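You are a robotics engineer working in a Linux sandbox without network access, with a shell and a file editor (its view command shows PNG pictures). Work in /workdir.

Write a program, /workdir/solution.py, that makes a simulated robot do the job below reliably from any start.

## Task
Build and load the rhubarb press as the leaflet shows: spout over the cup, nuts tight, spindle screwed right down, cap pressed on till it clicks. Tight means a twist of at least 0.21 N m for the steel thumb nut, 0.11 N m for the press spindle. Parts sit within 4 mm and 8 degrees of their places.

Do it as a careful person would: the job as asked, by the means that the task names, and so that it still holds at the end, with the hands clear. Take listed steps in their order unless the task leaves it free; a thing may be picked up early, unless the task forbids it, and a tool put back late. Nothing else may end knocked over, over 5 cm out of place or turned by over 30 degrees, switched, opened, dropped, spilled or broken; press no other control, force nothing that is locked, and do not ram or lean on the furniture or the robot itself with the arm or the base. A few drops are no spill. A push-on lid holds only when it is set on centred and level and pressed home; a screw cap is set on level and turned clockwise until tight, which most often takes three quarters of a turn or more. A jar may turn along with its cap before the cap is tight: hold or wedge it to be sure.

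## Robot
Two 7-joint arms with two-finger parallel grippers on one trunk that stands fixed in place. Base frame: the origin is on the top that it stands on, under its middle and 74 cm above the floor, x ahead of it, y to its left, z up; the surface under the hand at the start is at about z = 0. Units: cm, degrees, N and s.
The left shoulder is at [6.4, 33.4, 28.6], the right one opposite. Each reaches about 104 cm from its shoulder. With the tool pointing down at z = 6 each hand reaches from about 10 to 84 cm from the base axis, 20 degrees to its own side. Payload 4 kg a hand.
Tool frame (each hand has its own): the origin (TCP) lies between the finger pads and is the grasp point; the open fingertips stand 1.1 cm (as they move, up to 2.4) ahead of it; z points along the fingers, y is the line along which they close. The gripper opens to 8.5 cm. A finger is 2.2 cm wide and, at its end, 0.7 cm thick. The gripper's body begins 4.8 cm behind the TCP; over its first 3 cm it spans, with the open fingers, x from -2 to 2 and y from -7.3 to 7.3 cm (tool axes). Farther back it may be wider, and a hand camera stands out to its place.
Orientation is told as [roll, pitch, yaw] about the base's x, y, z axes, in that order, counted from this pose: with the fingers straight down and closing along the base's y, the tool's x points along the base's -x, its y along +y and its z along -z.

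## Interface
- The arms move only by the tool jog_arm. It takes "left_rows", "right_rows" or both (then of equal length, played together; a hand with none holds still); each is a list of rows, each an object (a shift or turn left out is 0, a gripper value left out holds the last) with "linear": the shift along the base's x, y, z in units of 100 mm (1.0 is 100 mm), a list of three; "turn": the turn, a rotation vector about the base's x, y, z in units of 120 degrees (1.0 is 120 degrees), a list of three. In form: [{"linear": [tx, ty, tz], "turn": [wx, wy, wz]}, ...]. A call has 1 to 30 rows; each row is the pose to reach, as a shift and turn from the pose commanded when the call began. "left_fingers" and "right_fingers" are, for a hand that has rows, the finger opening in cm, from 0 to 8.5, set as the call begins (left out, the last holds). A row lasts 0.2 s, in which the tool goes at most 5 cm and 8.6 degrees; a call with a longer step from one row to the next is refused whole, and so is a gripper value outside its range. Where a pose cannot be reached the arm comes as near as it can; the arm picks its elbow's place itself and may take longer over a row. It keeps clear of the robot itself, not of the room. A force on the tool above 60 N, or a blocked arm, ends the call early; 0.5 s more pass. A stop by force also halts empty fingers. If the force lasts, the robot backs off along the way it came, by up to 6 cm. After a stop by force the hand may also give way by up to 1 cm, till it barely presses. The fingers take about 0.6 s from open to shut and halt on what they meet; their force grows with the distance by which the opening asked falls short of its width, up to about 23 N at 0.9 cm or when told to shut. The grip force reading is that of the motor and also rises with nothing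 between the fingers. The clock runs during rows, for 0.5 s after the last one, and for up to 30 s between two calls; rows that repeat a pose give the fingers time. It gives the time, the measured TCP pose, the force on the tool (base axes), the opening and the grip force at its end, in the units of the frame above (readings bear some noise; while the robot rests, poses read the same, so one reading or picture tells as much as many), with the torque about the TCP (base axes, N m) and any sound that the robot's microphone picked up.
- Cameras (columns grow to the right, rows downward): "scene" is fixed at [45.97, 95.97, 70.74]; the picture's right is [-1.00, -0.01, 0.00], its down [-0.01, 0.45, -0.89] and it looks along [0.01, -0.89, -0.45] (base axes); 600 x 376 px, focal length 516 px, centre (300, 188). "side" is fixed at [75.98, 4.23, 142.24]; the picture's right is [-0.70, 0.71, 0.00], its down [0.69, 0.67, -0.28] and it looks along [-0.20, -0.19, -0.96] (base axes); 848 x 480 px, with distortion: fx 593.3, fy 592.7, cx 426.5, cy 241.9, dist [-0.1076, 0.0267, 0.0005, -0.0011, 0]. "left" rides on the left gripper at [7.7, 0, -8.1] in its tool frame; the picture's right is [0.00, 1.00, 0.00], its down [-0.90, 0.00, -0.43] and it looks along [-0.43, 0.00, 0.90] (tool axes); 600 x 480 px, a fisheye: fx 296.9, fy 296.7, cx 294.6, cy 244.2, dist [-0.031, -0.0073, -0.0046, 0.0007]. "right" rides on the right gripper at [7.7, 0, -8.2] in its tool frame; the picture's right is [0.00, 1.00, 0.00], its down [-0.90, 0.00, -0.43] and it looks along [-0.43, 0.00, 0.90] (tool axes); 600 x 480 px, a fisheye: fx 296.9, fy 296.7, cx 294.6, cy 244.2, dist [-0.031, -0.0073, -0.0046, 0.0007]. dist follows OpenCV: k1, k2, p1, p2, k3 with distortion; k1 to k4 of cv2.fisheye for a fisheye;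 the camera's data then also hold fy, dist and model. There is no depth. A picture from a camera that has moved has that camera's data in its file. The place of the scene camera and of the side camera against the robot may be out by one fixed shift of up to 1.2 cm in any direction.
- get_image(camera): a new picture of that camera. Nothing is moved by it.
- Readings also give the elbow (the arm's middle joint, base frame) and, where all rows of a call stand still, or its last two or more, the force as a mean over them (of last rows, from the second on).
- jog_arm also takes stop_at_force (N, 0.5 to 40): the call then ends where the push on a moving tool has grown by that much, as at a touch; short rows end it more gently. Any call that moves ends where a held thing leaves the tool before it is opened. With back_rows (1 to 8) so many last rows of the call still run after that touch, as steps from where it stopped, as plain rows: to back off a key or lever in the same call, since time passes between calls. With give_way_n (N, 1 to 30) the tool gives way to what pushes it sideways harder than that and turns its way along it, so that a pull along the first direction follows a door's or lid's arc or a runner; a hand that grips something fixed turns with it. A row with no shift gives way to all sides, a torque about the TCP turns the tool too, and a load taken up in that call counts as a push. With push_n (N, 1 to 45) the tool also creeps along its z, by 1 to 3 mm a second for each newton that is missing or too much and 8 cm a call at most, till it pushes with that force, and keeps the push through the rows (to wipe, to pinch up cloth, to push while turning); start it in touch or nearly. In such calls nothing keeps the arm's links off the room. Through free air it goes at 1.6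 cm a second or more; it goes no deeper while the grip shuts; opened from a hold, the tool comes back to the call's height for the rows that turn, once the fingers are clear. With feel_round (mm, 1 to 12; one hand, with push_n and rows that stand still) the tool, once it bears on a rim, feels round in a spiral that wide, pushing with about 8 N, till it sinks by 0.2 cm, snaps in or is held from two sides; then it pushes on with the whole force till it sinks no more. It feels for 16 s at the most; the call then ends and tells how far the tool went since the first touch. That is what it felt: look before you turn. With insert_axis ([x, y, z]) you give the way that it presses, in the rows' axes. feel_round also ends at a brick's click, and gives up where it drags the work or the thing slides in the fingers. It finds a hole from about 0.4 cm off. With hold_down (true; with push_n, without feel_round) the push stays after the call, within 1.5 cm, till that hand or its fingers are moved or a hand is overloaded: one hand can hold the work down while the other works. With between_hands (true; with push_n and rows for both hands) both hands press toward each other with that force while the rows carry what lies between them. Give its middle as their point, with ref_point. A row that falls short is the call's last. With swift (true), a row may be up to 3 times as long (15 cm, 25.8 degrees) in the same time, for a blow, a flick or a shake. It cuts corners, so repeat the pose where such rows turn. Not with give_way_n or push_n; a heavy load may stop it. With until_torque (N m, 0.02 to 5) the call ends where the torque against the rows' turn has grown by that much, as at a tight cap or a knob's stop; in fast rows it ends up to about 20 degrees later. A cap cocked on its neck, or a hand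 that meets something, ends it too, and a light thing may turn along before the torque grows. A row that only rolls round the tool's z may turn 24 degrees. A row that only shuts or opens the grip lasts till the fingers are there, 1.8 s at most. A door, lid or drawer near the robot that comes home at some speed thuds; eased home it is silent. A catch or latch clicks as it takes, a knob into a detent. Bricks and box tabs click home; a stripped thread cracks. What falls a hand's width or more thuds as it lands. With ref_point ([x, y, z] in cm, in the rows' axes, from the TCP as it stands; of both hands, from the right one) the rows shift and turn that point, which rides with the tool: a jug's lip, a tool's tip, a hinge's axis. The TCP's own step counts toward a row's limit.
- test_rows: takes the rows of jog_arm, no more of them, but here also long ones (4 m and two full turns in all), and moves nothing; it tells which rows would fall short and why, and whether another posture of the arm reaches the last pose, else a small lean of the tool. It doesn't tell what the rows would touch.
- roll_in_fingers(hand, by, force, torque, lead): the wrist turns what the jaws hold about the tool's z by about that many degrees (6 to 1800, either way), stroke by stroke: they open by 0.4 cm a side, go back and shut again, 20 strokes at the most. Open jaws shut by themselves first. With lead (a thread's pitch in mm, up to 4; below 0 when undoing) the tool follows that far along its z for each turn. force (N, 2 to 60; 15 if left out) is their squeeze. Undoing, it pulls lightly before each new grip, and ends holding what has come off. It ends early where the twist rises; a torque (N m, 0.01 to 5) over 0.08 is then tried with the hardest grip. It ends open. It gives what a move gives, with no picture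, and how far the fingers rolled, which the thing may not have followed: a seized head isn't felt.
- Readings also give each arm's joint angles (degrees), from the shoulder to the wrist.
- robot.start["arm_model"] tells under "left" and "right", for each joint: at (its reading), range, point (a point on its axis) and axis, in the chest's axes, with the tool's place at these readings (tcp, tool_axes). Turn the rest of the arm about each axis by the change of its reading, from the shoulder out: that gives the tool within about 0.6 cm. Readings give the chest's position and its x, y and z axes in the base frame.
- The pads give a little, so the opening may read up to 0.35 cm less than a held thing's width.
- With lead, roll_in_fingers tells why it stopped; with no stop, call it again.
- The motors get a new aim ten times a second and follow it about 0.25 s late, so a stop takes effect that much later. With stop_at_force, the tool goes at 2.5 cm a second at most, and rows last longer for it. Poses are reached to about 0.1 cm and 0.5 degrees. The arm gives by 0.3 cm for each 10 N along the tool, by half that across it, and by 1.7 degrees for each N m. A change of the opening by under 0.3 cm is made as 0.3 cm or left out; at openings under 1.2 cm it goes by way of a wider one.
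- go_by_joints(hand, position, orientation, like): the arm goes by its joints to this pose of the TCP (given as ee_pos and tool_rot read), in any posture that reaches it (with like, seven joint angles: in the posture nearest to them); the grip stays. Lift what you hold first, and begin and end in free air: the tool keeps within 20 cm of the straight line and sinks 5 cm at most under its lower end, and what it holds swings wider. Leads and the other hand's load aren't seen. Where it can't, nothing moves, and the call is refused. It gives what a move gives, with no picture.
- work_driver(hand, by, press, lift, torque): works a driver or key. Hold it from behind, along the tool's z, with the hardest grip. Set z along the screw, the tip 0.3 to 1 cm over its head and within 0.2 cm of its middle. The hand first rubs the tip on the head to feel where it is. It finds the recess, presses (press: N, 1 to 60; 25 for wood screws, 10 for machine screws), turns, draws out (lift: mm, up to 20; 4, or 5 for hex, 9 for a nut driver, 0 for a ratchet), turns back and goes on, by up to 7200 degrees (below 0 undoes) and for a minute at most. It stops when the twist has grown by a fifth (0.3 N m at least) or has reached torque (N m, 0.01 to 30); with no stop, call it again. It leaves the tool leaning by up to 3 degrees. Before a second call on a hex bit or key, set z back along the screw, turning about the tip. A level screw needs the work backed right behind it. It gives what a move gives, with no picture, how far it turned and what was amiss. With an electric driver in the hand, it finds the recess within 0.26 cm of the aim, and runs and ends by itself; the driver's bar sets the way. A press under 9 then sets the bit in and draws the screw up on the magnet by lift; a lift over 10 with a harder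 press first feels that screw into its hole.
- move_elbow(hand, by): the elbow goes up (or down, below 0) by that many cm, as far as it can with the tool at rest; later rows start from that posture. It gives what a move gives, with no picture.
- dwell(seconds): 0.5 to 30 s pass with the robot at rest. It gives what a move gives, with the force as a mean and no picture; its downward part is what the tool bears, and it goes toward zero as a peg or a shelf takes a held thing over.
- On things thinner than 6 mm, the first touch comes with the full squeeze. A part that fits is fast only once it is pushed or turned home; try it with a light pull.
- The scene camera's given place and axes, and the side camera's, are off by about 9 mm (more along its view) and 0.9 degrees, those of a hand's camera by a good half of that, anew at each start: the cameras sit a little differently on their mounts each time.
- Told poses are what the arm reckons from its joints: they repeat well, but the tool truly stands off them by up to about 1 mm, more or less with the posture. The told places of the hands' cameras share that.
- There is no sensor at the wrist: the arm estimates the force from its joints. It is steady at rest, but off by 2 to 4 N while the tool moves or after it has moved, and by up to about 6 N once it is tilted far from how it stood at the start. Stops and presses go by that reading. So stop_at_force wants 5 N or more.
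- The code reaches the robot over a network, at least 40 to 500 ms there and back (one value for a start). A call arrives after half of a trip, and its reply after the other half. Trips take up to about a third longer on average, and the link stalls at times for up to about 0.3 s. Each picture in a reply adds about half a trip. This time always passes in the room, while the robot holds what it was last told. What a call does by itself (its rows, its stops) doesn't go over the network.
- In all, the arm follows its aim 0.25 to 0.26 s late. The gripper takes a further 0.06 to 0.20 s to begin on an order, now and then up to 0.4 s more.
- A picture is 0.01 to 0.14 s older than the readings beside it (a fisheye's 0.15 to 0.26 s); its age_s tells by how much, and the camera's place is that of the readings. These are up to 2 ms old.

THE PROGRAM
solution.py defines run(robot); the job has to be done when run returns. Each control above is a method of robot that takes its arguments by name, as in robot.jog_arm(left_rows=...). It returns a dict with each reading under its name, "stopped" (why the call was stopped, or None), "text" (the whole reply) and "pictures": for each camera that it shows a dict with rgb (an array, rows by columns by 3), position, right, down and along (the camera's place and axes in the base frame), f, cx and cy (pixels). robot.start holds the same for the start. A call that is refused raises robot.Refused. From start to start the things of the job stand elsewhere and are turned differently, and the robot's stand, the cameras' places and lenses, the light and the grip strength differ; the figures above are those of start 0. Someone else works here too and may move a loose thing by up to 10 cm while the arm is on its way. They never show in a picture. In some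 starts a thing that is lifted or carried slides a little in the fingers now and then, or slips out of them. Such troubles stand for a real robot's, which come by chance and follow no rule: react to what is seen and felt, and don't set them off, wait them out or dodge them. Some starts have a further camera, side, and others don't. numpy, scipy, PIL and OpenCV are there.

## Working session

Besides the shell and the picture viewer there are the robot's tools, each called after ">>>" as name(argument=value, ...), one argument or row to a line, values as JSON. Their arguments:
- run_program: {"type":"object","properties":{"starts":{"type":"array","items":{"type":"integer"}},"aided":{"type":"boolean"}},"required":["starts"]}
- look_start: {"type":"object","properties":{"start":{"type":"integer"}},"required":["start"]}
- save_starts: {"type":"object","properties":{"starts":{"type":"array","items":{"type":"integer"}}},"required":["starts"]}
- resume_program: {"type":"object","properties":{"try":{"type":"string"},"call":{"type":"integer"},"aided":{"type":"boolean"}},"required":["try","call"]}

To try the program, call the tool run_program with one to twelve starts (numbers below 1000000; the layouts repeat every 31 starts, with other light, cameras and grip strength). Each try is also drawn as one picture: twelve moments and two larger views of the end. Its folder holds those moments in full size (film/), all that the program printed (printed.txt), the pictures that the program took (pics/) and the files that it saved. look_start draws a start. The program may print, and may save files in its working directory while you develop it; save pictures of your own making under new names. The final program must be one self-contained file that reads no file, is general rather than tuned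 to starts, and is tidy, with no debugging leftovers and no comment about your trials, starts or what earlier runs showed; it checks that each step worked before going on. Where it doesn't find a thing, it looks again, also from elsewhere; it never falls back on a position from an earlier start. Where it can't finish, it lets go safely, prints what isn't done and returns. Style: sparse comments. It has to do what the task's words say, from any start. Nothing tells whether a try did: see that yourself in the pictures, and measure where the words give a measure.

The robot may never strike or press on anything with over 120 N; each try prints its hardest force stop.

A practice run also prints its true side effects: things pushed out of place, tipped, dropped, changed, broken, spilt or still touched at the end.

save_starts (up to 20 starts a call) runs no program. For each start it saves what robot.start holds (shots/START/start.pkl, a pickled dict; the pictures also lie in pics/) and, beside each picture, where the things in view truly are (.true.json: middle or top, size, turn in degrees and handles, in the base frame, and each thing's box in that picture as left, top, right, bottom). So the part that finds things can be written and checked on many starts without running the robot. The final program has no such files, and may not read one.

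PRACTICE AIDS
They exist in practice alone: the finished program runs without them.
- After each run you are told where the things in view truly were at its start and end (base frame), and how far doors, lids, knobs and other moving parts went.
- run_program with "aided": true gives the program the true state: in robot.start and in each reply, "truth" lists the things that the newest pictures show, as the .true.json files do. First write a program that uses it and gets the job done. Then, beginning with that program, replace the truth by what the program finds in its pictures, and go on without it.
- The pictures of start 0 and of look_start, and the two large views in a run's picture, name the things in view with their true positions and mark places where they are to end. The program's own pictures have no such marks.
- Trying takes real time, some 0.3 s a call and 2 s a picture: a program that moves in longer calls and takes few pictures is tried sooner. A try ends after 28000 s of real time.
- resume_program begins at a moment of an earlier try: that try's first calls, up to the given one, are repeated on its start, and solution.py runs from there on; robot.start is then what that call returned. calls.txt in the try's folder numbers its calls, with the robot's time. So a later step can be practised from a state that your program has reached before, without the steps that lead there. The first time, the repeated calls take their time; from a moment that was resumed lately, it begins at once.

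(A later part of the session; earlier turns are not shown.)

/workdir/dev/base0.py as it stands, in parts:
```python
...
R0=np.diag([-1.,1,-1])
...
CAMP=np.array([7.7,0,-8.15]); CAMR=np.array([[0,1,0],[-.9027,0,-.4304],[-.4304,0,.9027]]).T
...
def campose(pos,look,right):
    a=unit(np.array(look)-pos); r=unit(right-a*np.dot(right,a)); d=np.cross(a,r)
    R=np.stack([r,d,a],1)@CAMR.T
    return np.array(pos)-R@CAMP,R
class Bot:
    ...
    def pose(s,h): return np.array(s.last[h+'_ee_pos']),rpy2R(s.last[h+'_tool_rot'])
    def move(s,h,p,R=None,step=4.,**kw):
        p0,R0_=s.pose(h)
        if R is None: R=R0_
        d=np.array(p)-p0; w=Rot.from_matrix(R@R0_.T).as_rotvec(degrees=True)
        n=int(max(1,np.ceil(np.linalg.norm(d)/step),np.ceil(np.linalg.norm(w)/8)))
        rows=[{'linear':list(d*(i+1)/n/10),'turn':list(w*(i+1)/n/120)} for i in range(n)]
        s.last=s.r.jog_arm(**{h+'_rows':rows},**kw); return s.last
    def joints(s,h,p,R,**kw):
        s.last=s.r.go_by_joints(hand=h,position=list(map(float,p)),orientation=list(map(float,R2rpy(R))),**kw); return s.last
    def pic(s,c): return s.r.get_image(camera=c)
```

View /workdir/pics/m1.png

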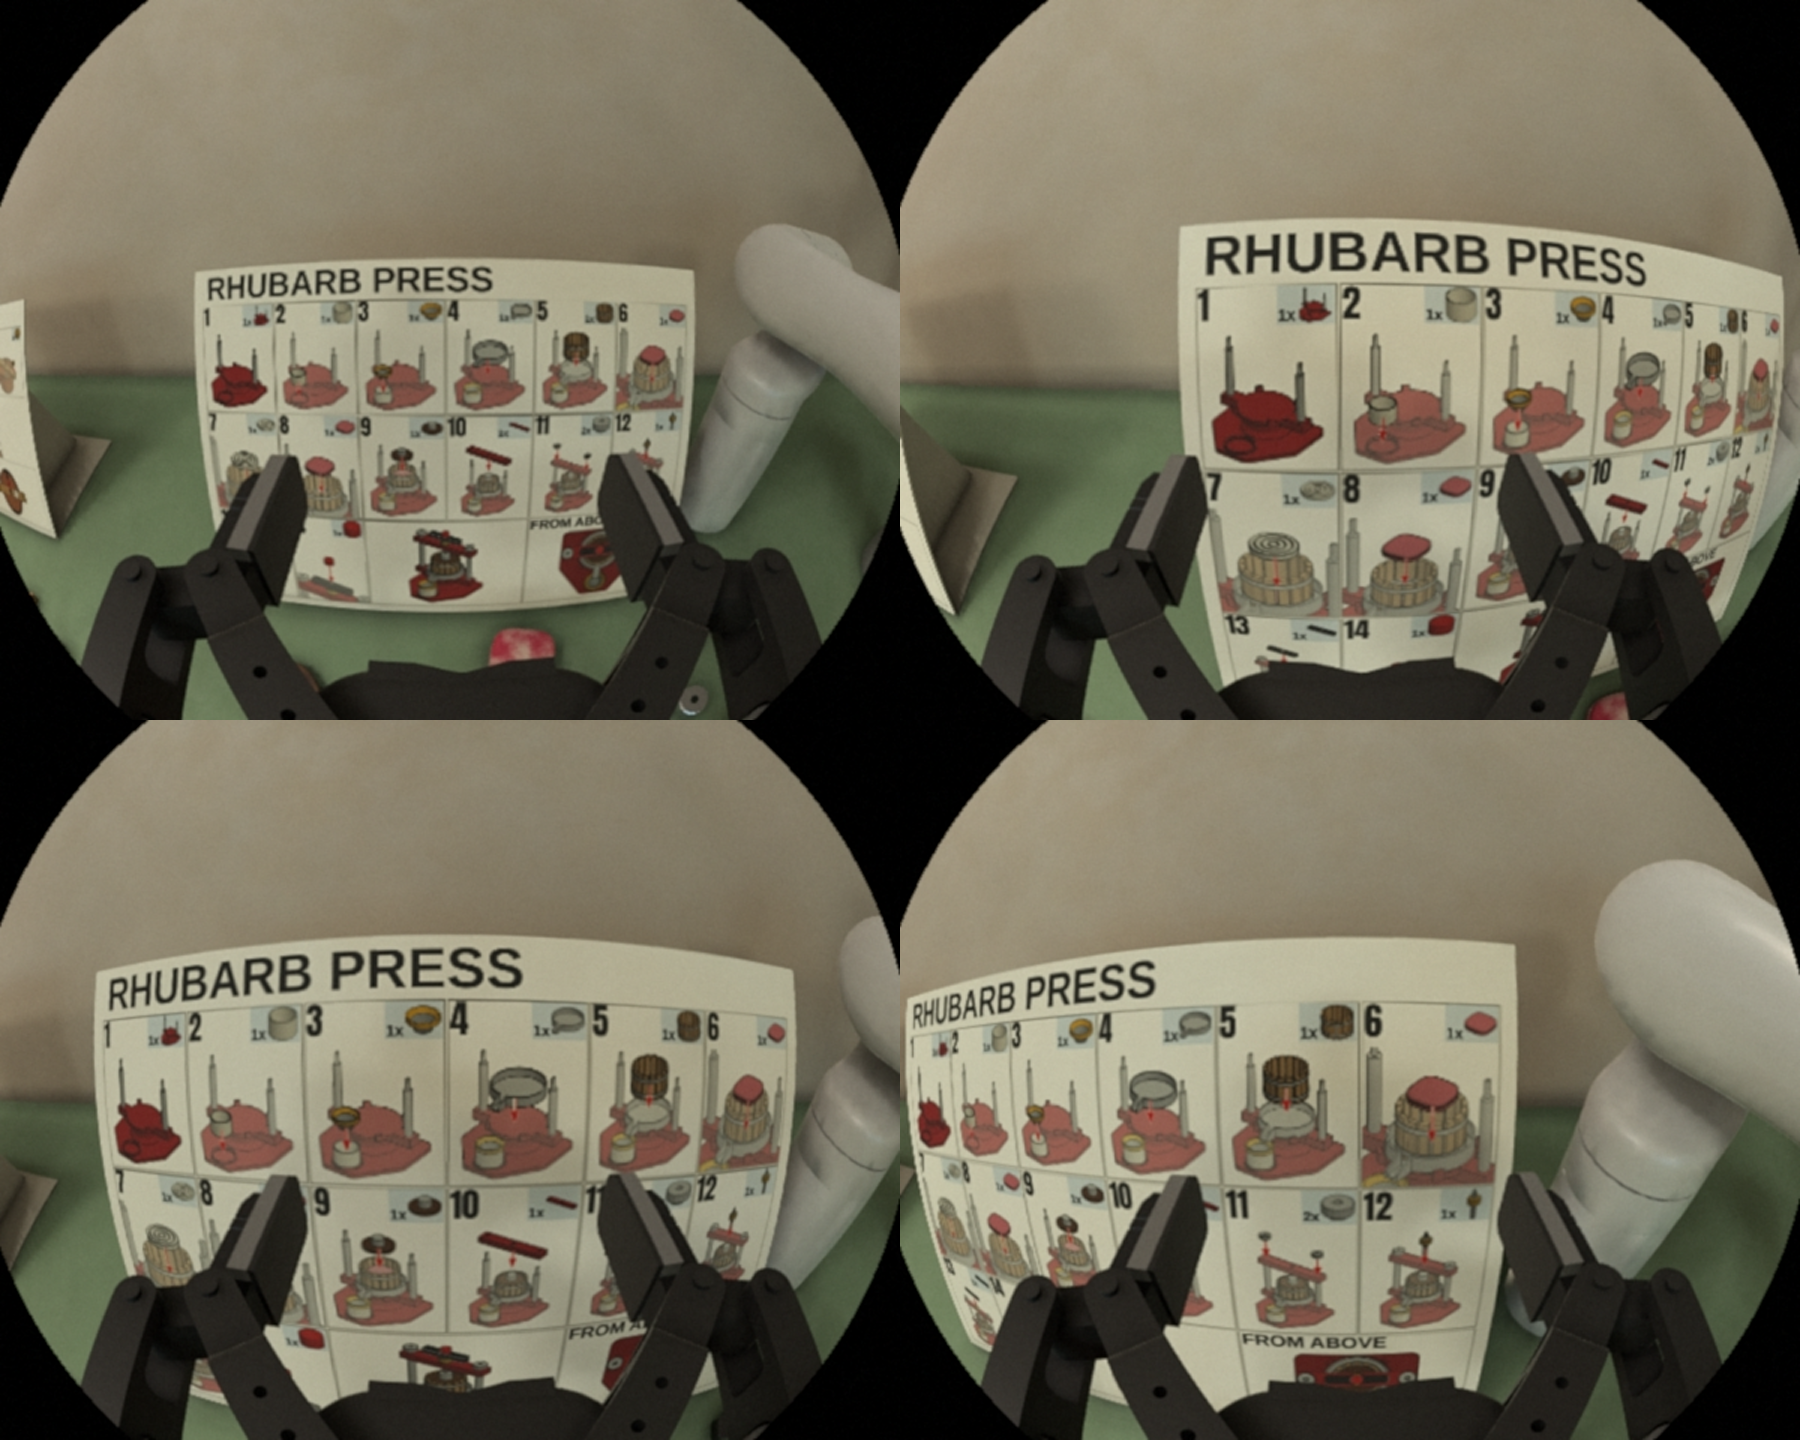

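```bash
cd /workdir; python3 - <<'EOF'
import cv2,numpy as np
P='runs/003_start0/pics/'
a=[cv2.imread(P+f'{n}_right.png')[130:400,130:470] for n in ('014','016','018')]
W=cv2.resize(np.hstack(a),None,fx=1.8,fy=1.8,interpolation=cv2.INTER_CUBIC)
cv2.imwrite('pics/m2.png',W)
EOF
```

```text
(no output)
```

View /workdir/pics/m2.png

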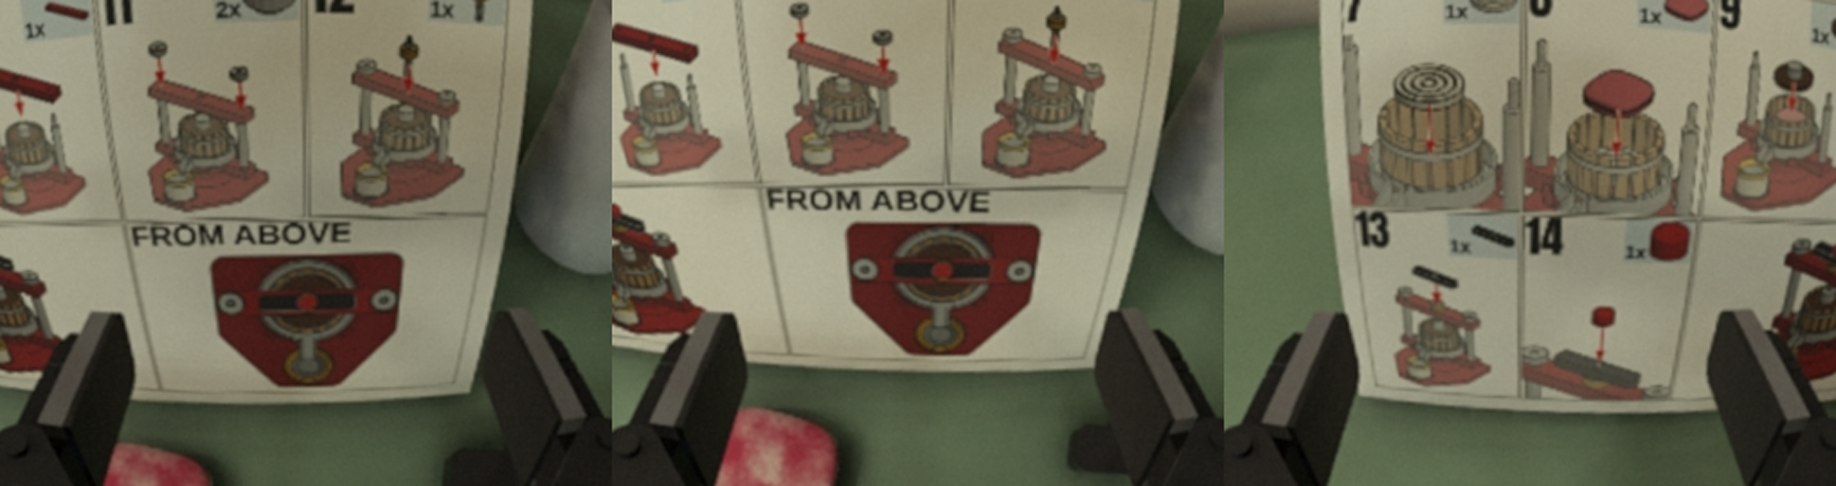

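>>> look_start(
  start=3,
)

```text
clock: 0.0
left_ee_pos: [45.86, -3.32, 36.89]
left_tool_rot: [0.0, 0.0, 0.0]
left_contact_force: [0.0, 0.0, 0.0]
left_torque: [0.0, 0.0, 0.0]
left_finger_gap: 8.53
left_grasp_force: 0.1
left_joint angles: [42.3, 32.6, 0.5, 50.4, -0.3, 97.0, 138.0]
left_elbow: [23.09, 18.1, 64.0]
right_ee_pos: [42.41, -46.15, 28.06]
right_tool_rot: [0.0, 0.0, 0.0]
right_contact_force: [0.0, 0.0, 0.0]
right_torque: [0.0, 0.0, 0.0]
right_finger_gap: 8.53
right_grasp_force: 0.3
right_joint angles: [27.2, 18.8, 63.1, 98.7, -17.5, 73.3, -140.1]
right_elbow: [18.91, -27.4, 68.2]
chest position: [-0.04, -0.06, 28.57]
chest axes: [[1.0, -0.0005, 0.0], [0.0005, 1.0, 0.0], [0.0, 0.0, 1.0]]
pictures: runs/004_start3/pics/000_scene.png, runs/004_start3/pics/000_right.png, runs/004_start3/pics/000_left.png, runs/004_start3/pics/000_side.png
```

View /workdir/runs/004_start3/pics/000_scene.png

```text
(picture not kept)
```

```bash
cd /workdir && cat >> dev/base0.py <<'EOF'
    def snap(s,c,name):
        r=s.pic(c); s.log=getattr(s,'log',{}); s.log[name]={k:v for k,v in r.items()}; s.log[name]['pose']={k:v for k,v in s.last.items() if k not in('pictures',)}
    def dump(s,f): pickle.dump(s.log,open(f,'wb'))
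    def safe(s,h,p,R,zs=24):
        p0,R0_=s.pose(h)
        s.move(h,[p0[0],p0[1],max(zs,p0[2])])
        r=s.move(h,[p[0],p[1],max(zs,p[2])],R)
        if np.linalg.norm(s.pose(h)[0]-[p[0],p[1],max(zs,p[2])])>1: print('short',r['text'][-300:]); return False
        s.move(h,p,R); s.move(h,p,R); return True
def Rz(a): return Rot.from_euler('z',a,degrees=True).as_matrix()
def Ry(a): return Rot.from_euler('y',a,degrees=True).as_matrix()
EOF
cat dev/base0.py > solution.py; cat >> solution.py <<'EOF'
def run(robot):
    b=Bot(robot)
    T={}
    for t in robot.start['truth']:
        n=t['name'].split()[-1]
        T[n+('2' if n in T else '')]=t
    print(list(T))
    r=b.move('left',[40,45,37])
    # gripper pictures
    b.move('right',[45,-5,35],R0)
    for nm,look,pos,right in [('gx',[45,-5,39],[45,17,47],[-1,0,0])]:
        p,R=campose(np.array(pos,float),look,np.array(right,float))
        print(b.joints('left',p,R)['text'])
    for yaw in (0,-90):
        b.move('right',[45,-5,35],Rz(yaw)@R0)
        for g in ((8.5,) if yaw==0 else (8.5,6.5,5.4,3,1.5,0)):
            r=b.move('right',[45,-5,35],right_fingers=g); b.last=robot.dwell(seconds=0.6)
            print(g,b.last['right_finger_gap'])
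            b.snap('left',f'grip{yaw}_{g}'); b.snap('right',f'own{yaw}_{g}')
    b.move('right',[45,-5,35],R0,right_fingers=8.5)
    b.move('left',[40,45,45])
    def view(n,yaw,pitch,z,back=0,tag=''):
        c=np.array(T[n]['centre']); R=Rz(yaw)@Ry(pitch)@R0
        a=R@CAMR[:,2]; tgt=np.array([c[0],c[1],c[2]])
        cam=tgt-a*z; p=cam-R@CAMP+Rz(yaw)@[back,0,0]
        if b.safe('right',p,R): b.snap('right',f'{n}_{yaw}_{pitch}{tag}')
    for n,yaw in [('strainer',45),('cap',45),('spindle',45),('spindle',9),('cup',0),('beam',70),('nut',60),('handle',35),('plate',-45),('bag',-45),('disc',-45),('pan',0)]:
        view(n,yaw,0,16 if n!='beam' else 18)
        if n not in('pan','disc'): view(n,yaw,25,15.5)
    view('basket',-10,-10,20); view('basket',-10,-30,18)
    view('base',0,0,26); view('base',45,10,26); view('base',-45,0,26); view('base',-90,0,26)
    b.dump('ex1.pkl')
EOF
```

```text
(no output)
```

>>> run_program(
  starts=[0],
  aided=true,
)

```text
start 0: the program ran to its end; ended at 196 s after 166 calls; force stops 0; side effects: none; picture: runs/005_start0/film.png
truly, at the start (base frame, cm): press base middle [46.7, -28.9, 9.2], turned 135.0 degrees; juice cup middle [55.0, -15.1, 1.8], turned 80.0 degrees; juice strainer middle [38.6, 0.1, 1.3], turned 140.0 degrees; juice pan middle [68.7, -35.0, 1.1], turned -137.0 degrees; press basket middle [81.2, -41.6, 2.9], turned 146.0 degrees; rhubarb pulp bag middle [61.4, -44.9, 0.9], turned 146.0 degrees; drain disc middle [63.4, -65.4, 0.5], turned 34.0 degrees; rhubarb pulp bag middle [34.0, -38.9, 0.9], turned 35.0 degrees; press plate middle [51.6, -50.0, 1.4], turned -123.0 degrees; press beam middle [19.4, 2.7, 0.9], turned 26.0 degrees; press handle middle [20.8, -26.4, 0.7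], turned -55.0 degrees; steel thumb nut middle [31.0, -16.7, 0.8], turned -29.0 degrees; steel thumb nut middle [29.1, -23.1, 0.8], turned -8.0 degrees; press spindle middle [40.4, -12.4, 1.4], turned 99.0 degrees; spindle cap middle [34.7, 5.6, 0.9], turned 128.0 degrees; rhubarb press leaflet middle [28.1, -53.8, 13.3], turned 135.0 degrees
truly, at the end (base frame, cm): press base middle [46.7, -28.9, 9.2], turned 135.0 degrees; juice cup middle [55.0, -15.1, 1.8], turned 80.0 degrees; juice strainer middle [38.6, 0.1, 1.3], turned 140.0 degrees; juice pan middle [68.7, -35.0, 1.1], turned -137.0 degrees; press basket middle [81.2, -41.6, 2.9], turned 146.0 degrees; rhubarb pulp bag middle [61.4, -44.9, 0.9], turned 146.0 degrees; drain disc middle [63.4, -65.4, 0.5], turned 34.0 degrees; rhubarb pulp bag middle [34.0, -38.9, 0.9], turned 35.0 degrees; press plate middle [51.6, -50.0, 1.4], turned -123.0 degrees; press beam middle [19.4, 2.7, 0.9], turned 26.0 degrees; press handle middle [20.8, -26.4, 0.7], turned -55.0 degrees; steel thumb nut middle [31.0, -16.7, 0.8], turned -29.0 degrees; steel thumb nut middle [29.1, -23.1, 0.8], turned -8.0 degrees; press spindle middle [40.4, -12.4, 1.4], turned 99.0 degrees; spindle cap middle [34.7, 5.6, 0.9], turned 128.0 degrees; spindle holder middle [30.5, -9.1, 2.3], turned 135.0 degrees
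['base', 'cup', 'strainer', 'pan', 'basket', 'bag', 'disc', 'bag2', 'plate', 'beam', 'handle', 'nut', 'nut2', 'spindle', 'cap', 'leaflet']
clock: 13.3
left_ee_pos: [44.94, 8.18, 40.11]
left_tool_rot: [178.2, 84.7, -91.7]
left_contact_force: [-3.5, -3.5, -0.3]
left_torque: [-0.31, -0.08, 0.47]
left_finger_gap: 8.51
left_grasp_force: 0.1
left_joint angles: [-44.6, 47.0, -54.9, 114.2, -70.8, 64.6, 141.2]
left_elbow: [27.09, 54.91, 57.69]
right_ee_pos: [44.97, -5.13, 34.99]
right_tool_rot: [0.0, -0.1, 0.1]
right_contact_force: [-0.8, 0.2, -0.1]
right_torque: [0.01, -0.13, 0.09]
right_finger_gap: 8.51
right_grasp_force: 0.1
right_joint angles: [75.7, 47.1, 97.2, 71.1, -49.8, 107.8, -175.1]
right_elbow: [14.92, -3.0, 56.8]
chest position: [0.0, -0.01, 28.57]
chest axes: [[1.0, 0.0, 0.0], [0.0, 1.0, 0.0], [0.0, 0.0, 1.0]]
8.5 8.51
8.5 8.51
6.5 6.53
5.4 5.41
3 3.0
1.5 1.52
0 0.0
short  of reach, approached as far as the arm can: row 2 (row 2: joint 6, 7 at its end (1 is at the shoulder); short by 0.9 cm and 8.0 degrees)
right joints allow a turn about the tool's z of: [0.0, -360.0]
chest position: [0.0, -0.01, 28.57]
chest axes: [[1.0, 0.0, 0.0], [0.0, 1.0, 0.0], [0.0, 0.0, 1.0]]
short  of reach, approached as far as the arm can: row 6 (row 6: joint 6, 7 at its end (1 is at the shoulder); short by 3.4 cm and 1.0 degrees)
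right joints allow a turn about the tool's z of: [0.0, -350.0]
chest position: [0.0, -0.01, 28.57]
chest axes: [[1.0, 0.0, 0.0], [0.0, 1.0, 0.0], [0.0, 0.0, 1.0]]
short  of reach, approached as far as the arm can: row 2 (row 2: joint 6, 7 at its end (1 is at the shoulder); short by 0.3 cm and 3.0 degrees)
right joints allow a turn about the tool's z of: [0.0, -360.0]
chest position: [0.0, -0.01, 28.57]
chest axes: [[1.0, 0.0, 0.0], [0.0, 1.0, 0.0], [0.0, 0.0, 1.0]]
```

```bash
cd /workdir; ls runs/005_start0; cat > dev/pk.py <<'EOF'
import sys,pickle,cv2,numpy as np
def montage(ims,cols,out,labels=None):
    h=max(i.shape[0] for i in ims); w=max(i.shape[1] for i in ims)
    W=np.zeros((h*((len(ims)+cols-1)//cols),w*cols,3),np.uint8)
    for k,i in enumerate(ims):
        i=np.ascontiguousarray(i).copy()
        if labels: cv2.putText(i,str(labels[k]),(3,14),0,.5,(255,255,0),1)
        W[k//cols*h:k//cols*h+i.shape[0],k%cols*w:k%cols*w+i.shape[1]]=i
    cv2.imwrite(out,W[:,:,::-1])
def pic(e): return list(e['pictures'].values())[0]
def crop(im,c,r,sc):
    M=np.float32([[sc,0,(r-c[0])*sc],[0,sc,(r-c[1])*sc]])
    return cv2.warpAffine(im,M,(int(2*r*sc),int(2*r*sc)),flags=cv2.INTER_CUBIC)
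EOF
find . -name ex1.pkl; python3 - <<'EOF'
import sys; sys.path.insert(0,'dev')
from pk import *
import glob
L=pickle.load(open(glob.glob('**/ex1.pkl',recursive=True)[0],'rb')); print(list(L))
print(L['cap_45_0'].keys())
ks=[k for k in L if k.split('_')[0] in('strainer','cap','spindle','cup','nut','plate','bag','disc')]
montage([crop(pic(L[k])['rgb'],(294,244),80,2.5) for k in ks],4,'pics/m1.png',ks)
EOF
```

```text
calls.txt
ex1.pkl
film
film.png
pics
printed.txt
solution.py
./runs/005_start0/ex1.pkl
['grip0_8.5', 'own0_8.5', 'grip-90_8.5', 'own-90_8.5', 'grip-90_6.5', 'own-90_6.5', 'grip-90_5.4', 'own-90_5.4', 'grip-90_3', 'own-90_3', 'grip-90_1.5', 'own-90_1.5', 'grip-90_0', 'own-90_0', 'strainer_45_0', 'strainer_45_25', 'cap_45_0', 'cap_45_25', 'spindle_45_0', 'spindle_45_25', 'spindle_9_0', 'spindle_9_25', 'cup_0_0', 'cup_0_25', 'beam_70_0', 'beam_70_25', 'nut_60_0', 'nut_60_25', 'handle_35_0', 'handle_35_25', 'plate_-45_0', 'plate_-45_25', 'bag_-45_0', 'pan_0_0', 'basket_-10_-10', 'basket_-10_-30', 'base_0_0', 'base_45_10', 'base_-45_0']
dict_keys(['stopped', 'text', 'taken', 'truth', 'pictures', 'pose'])
```

View /workdir/pics/m1.png

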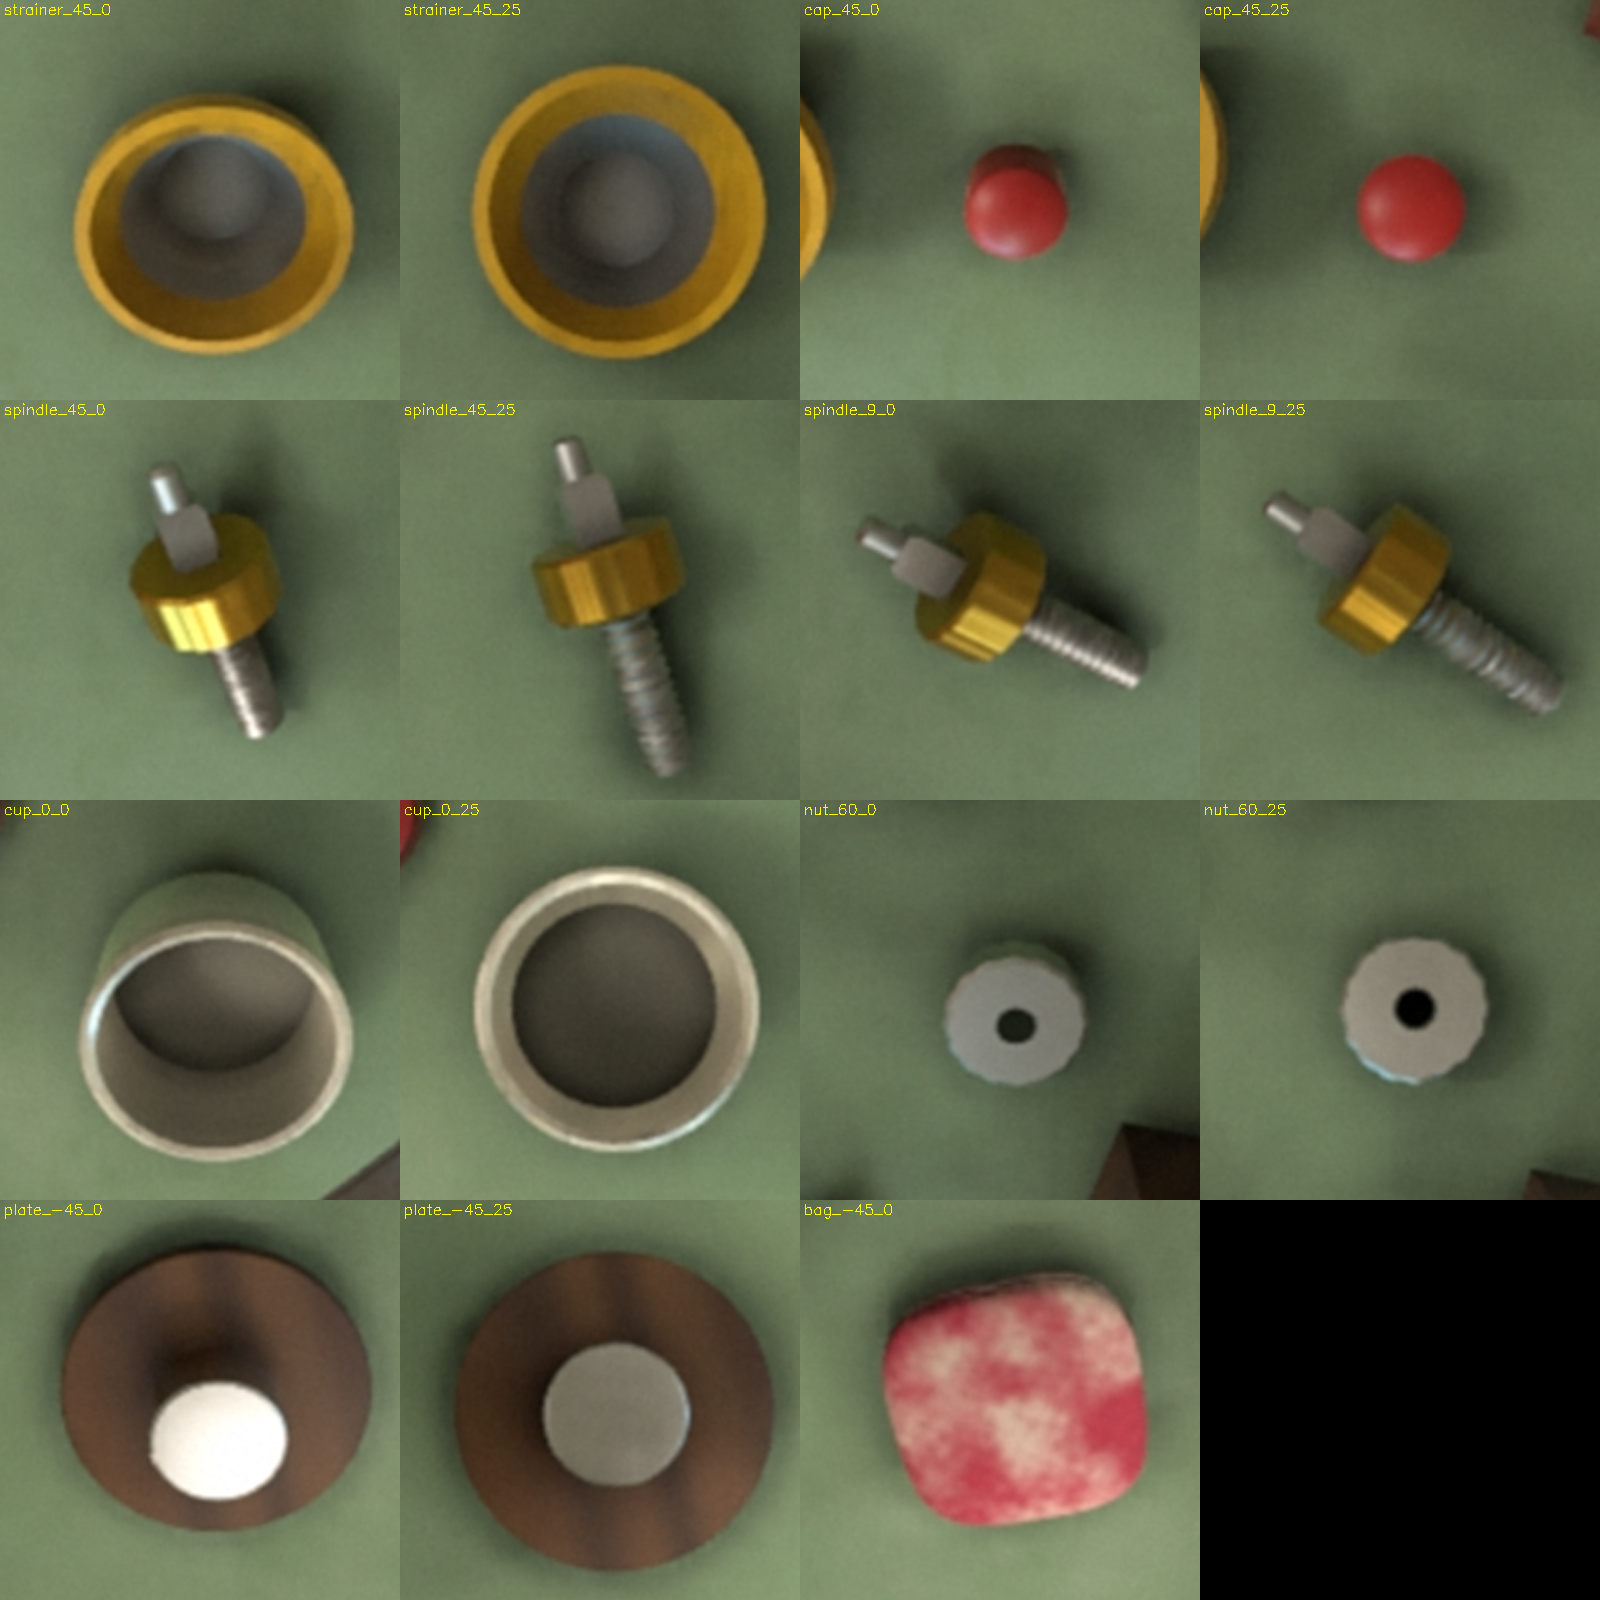

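```bash
cd /workdir; python3 - <<'EOF'
import sys; sys.path.insert(0,'dev')
from pk import *
L=pickle.load(open('runs/005_start0/ex1.pkl','rb'))
ks=['beam_70_25','handle_35_0','pan_0_0','basket_-10_-10','basket_-10_-30','base_0_0','base_45_10','base_-45_0','own-90_0']
montage([crop(pic(L[k])['rgb'],(294,244 if 'base' not in k else 215),r,280/r) for k,r in zip(ks,[170,110,140,100,100,175,175,175,175])],3,'pics/m1.png',ks)
ks=['grip0_8.5','grip-90_8.5','grip-90_6.5','grip-90_5.4','grip-90_3','grip-90_0']
montage([crop(pic(L[k])['rgb'],(294,215),140,1.8) for k in ks],3,'pics/m2.png',ks)
EOF
```

```text
(no output)
```

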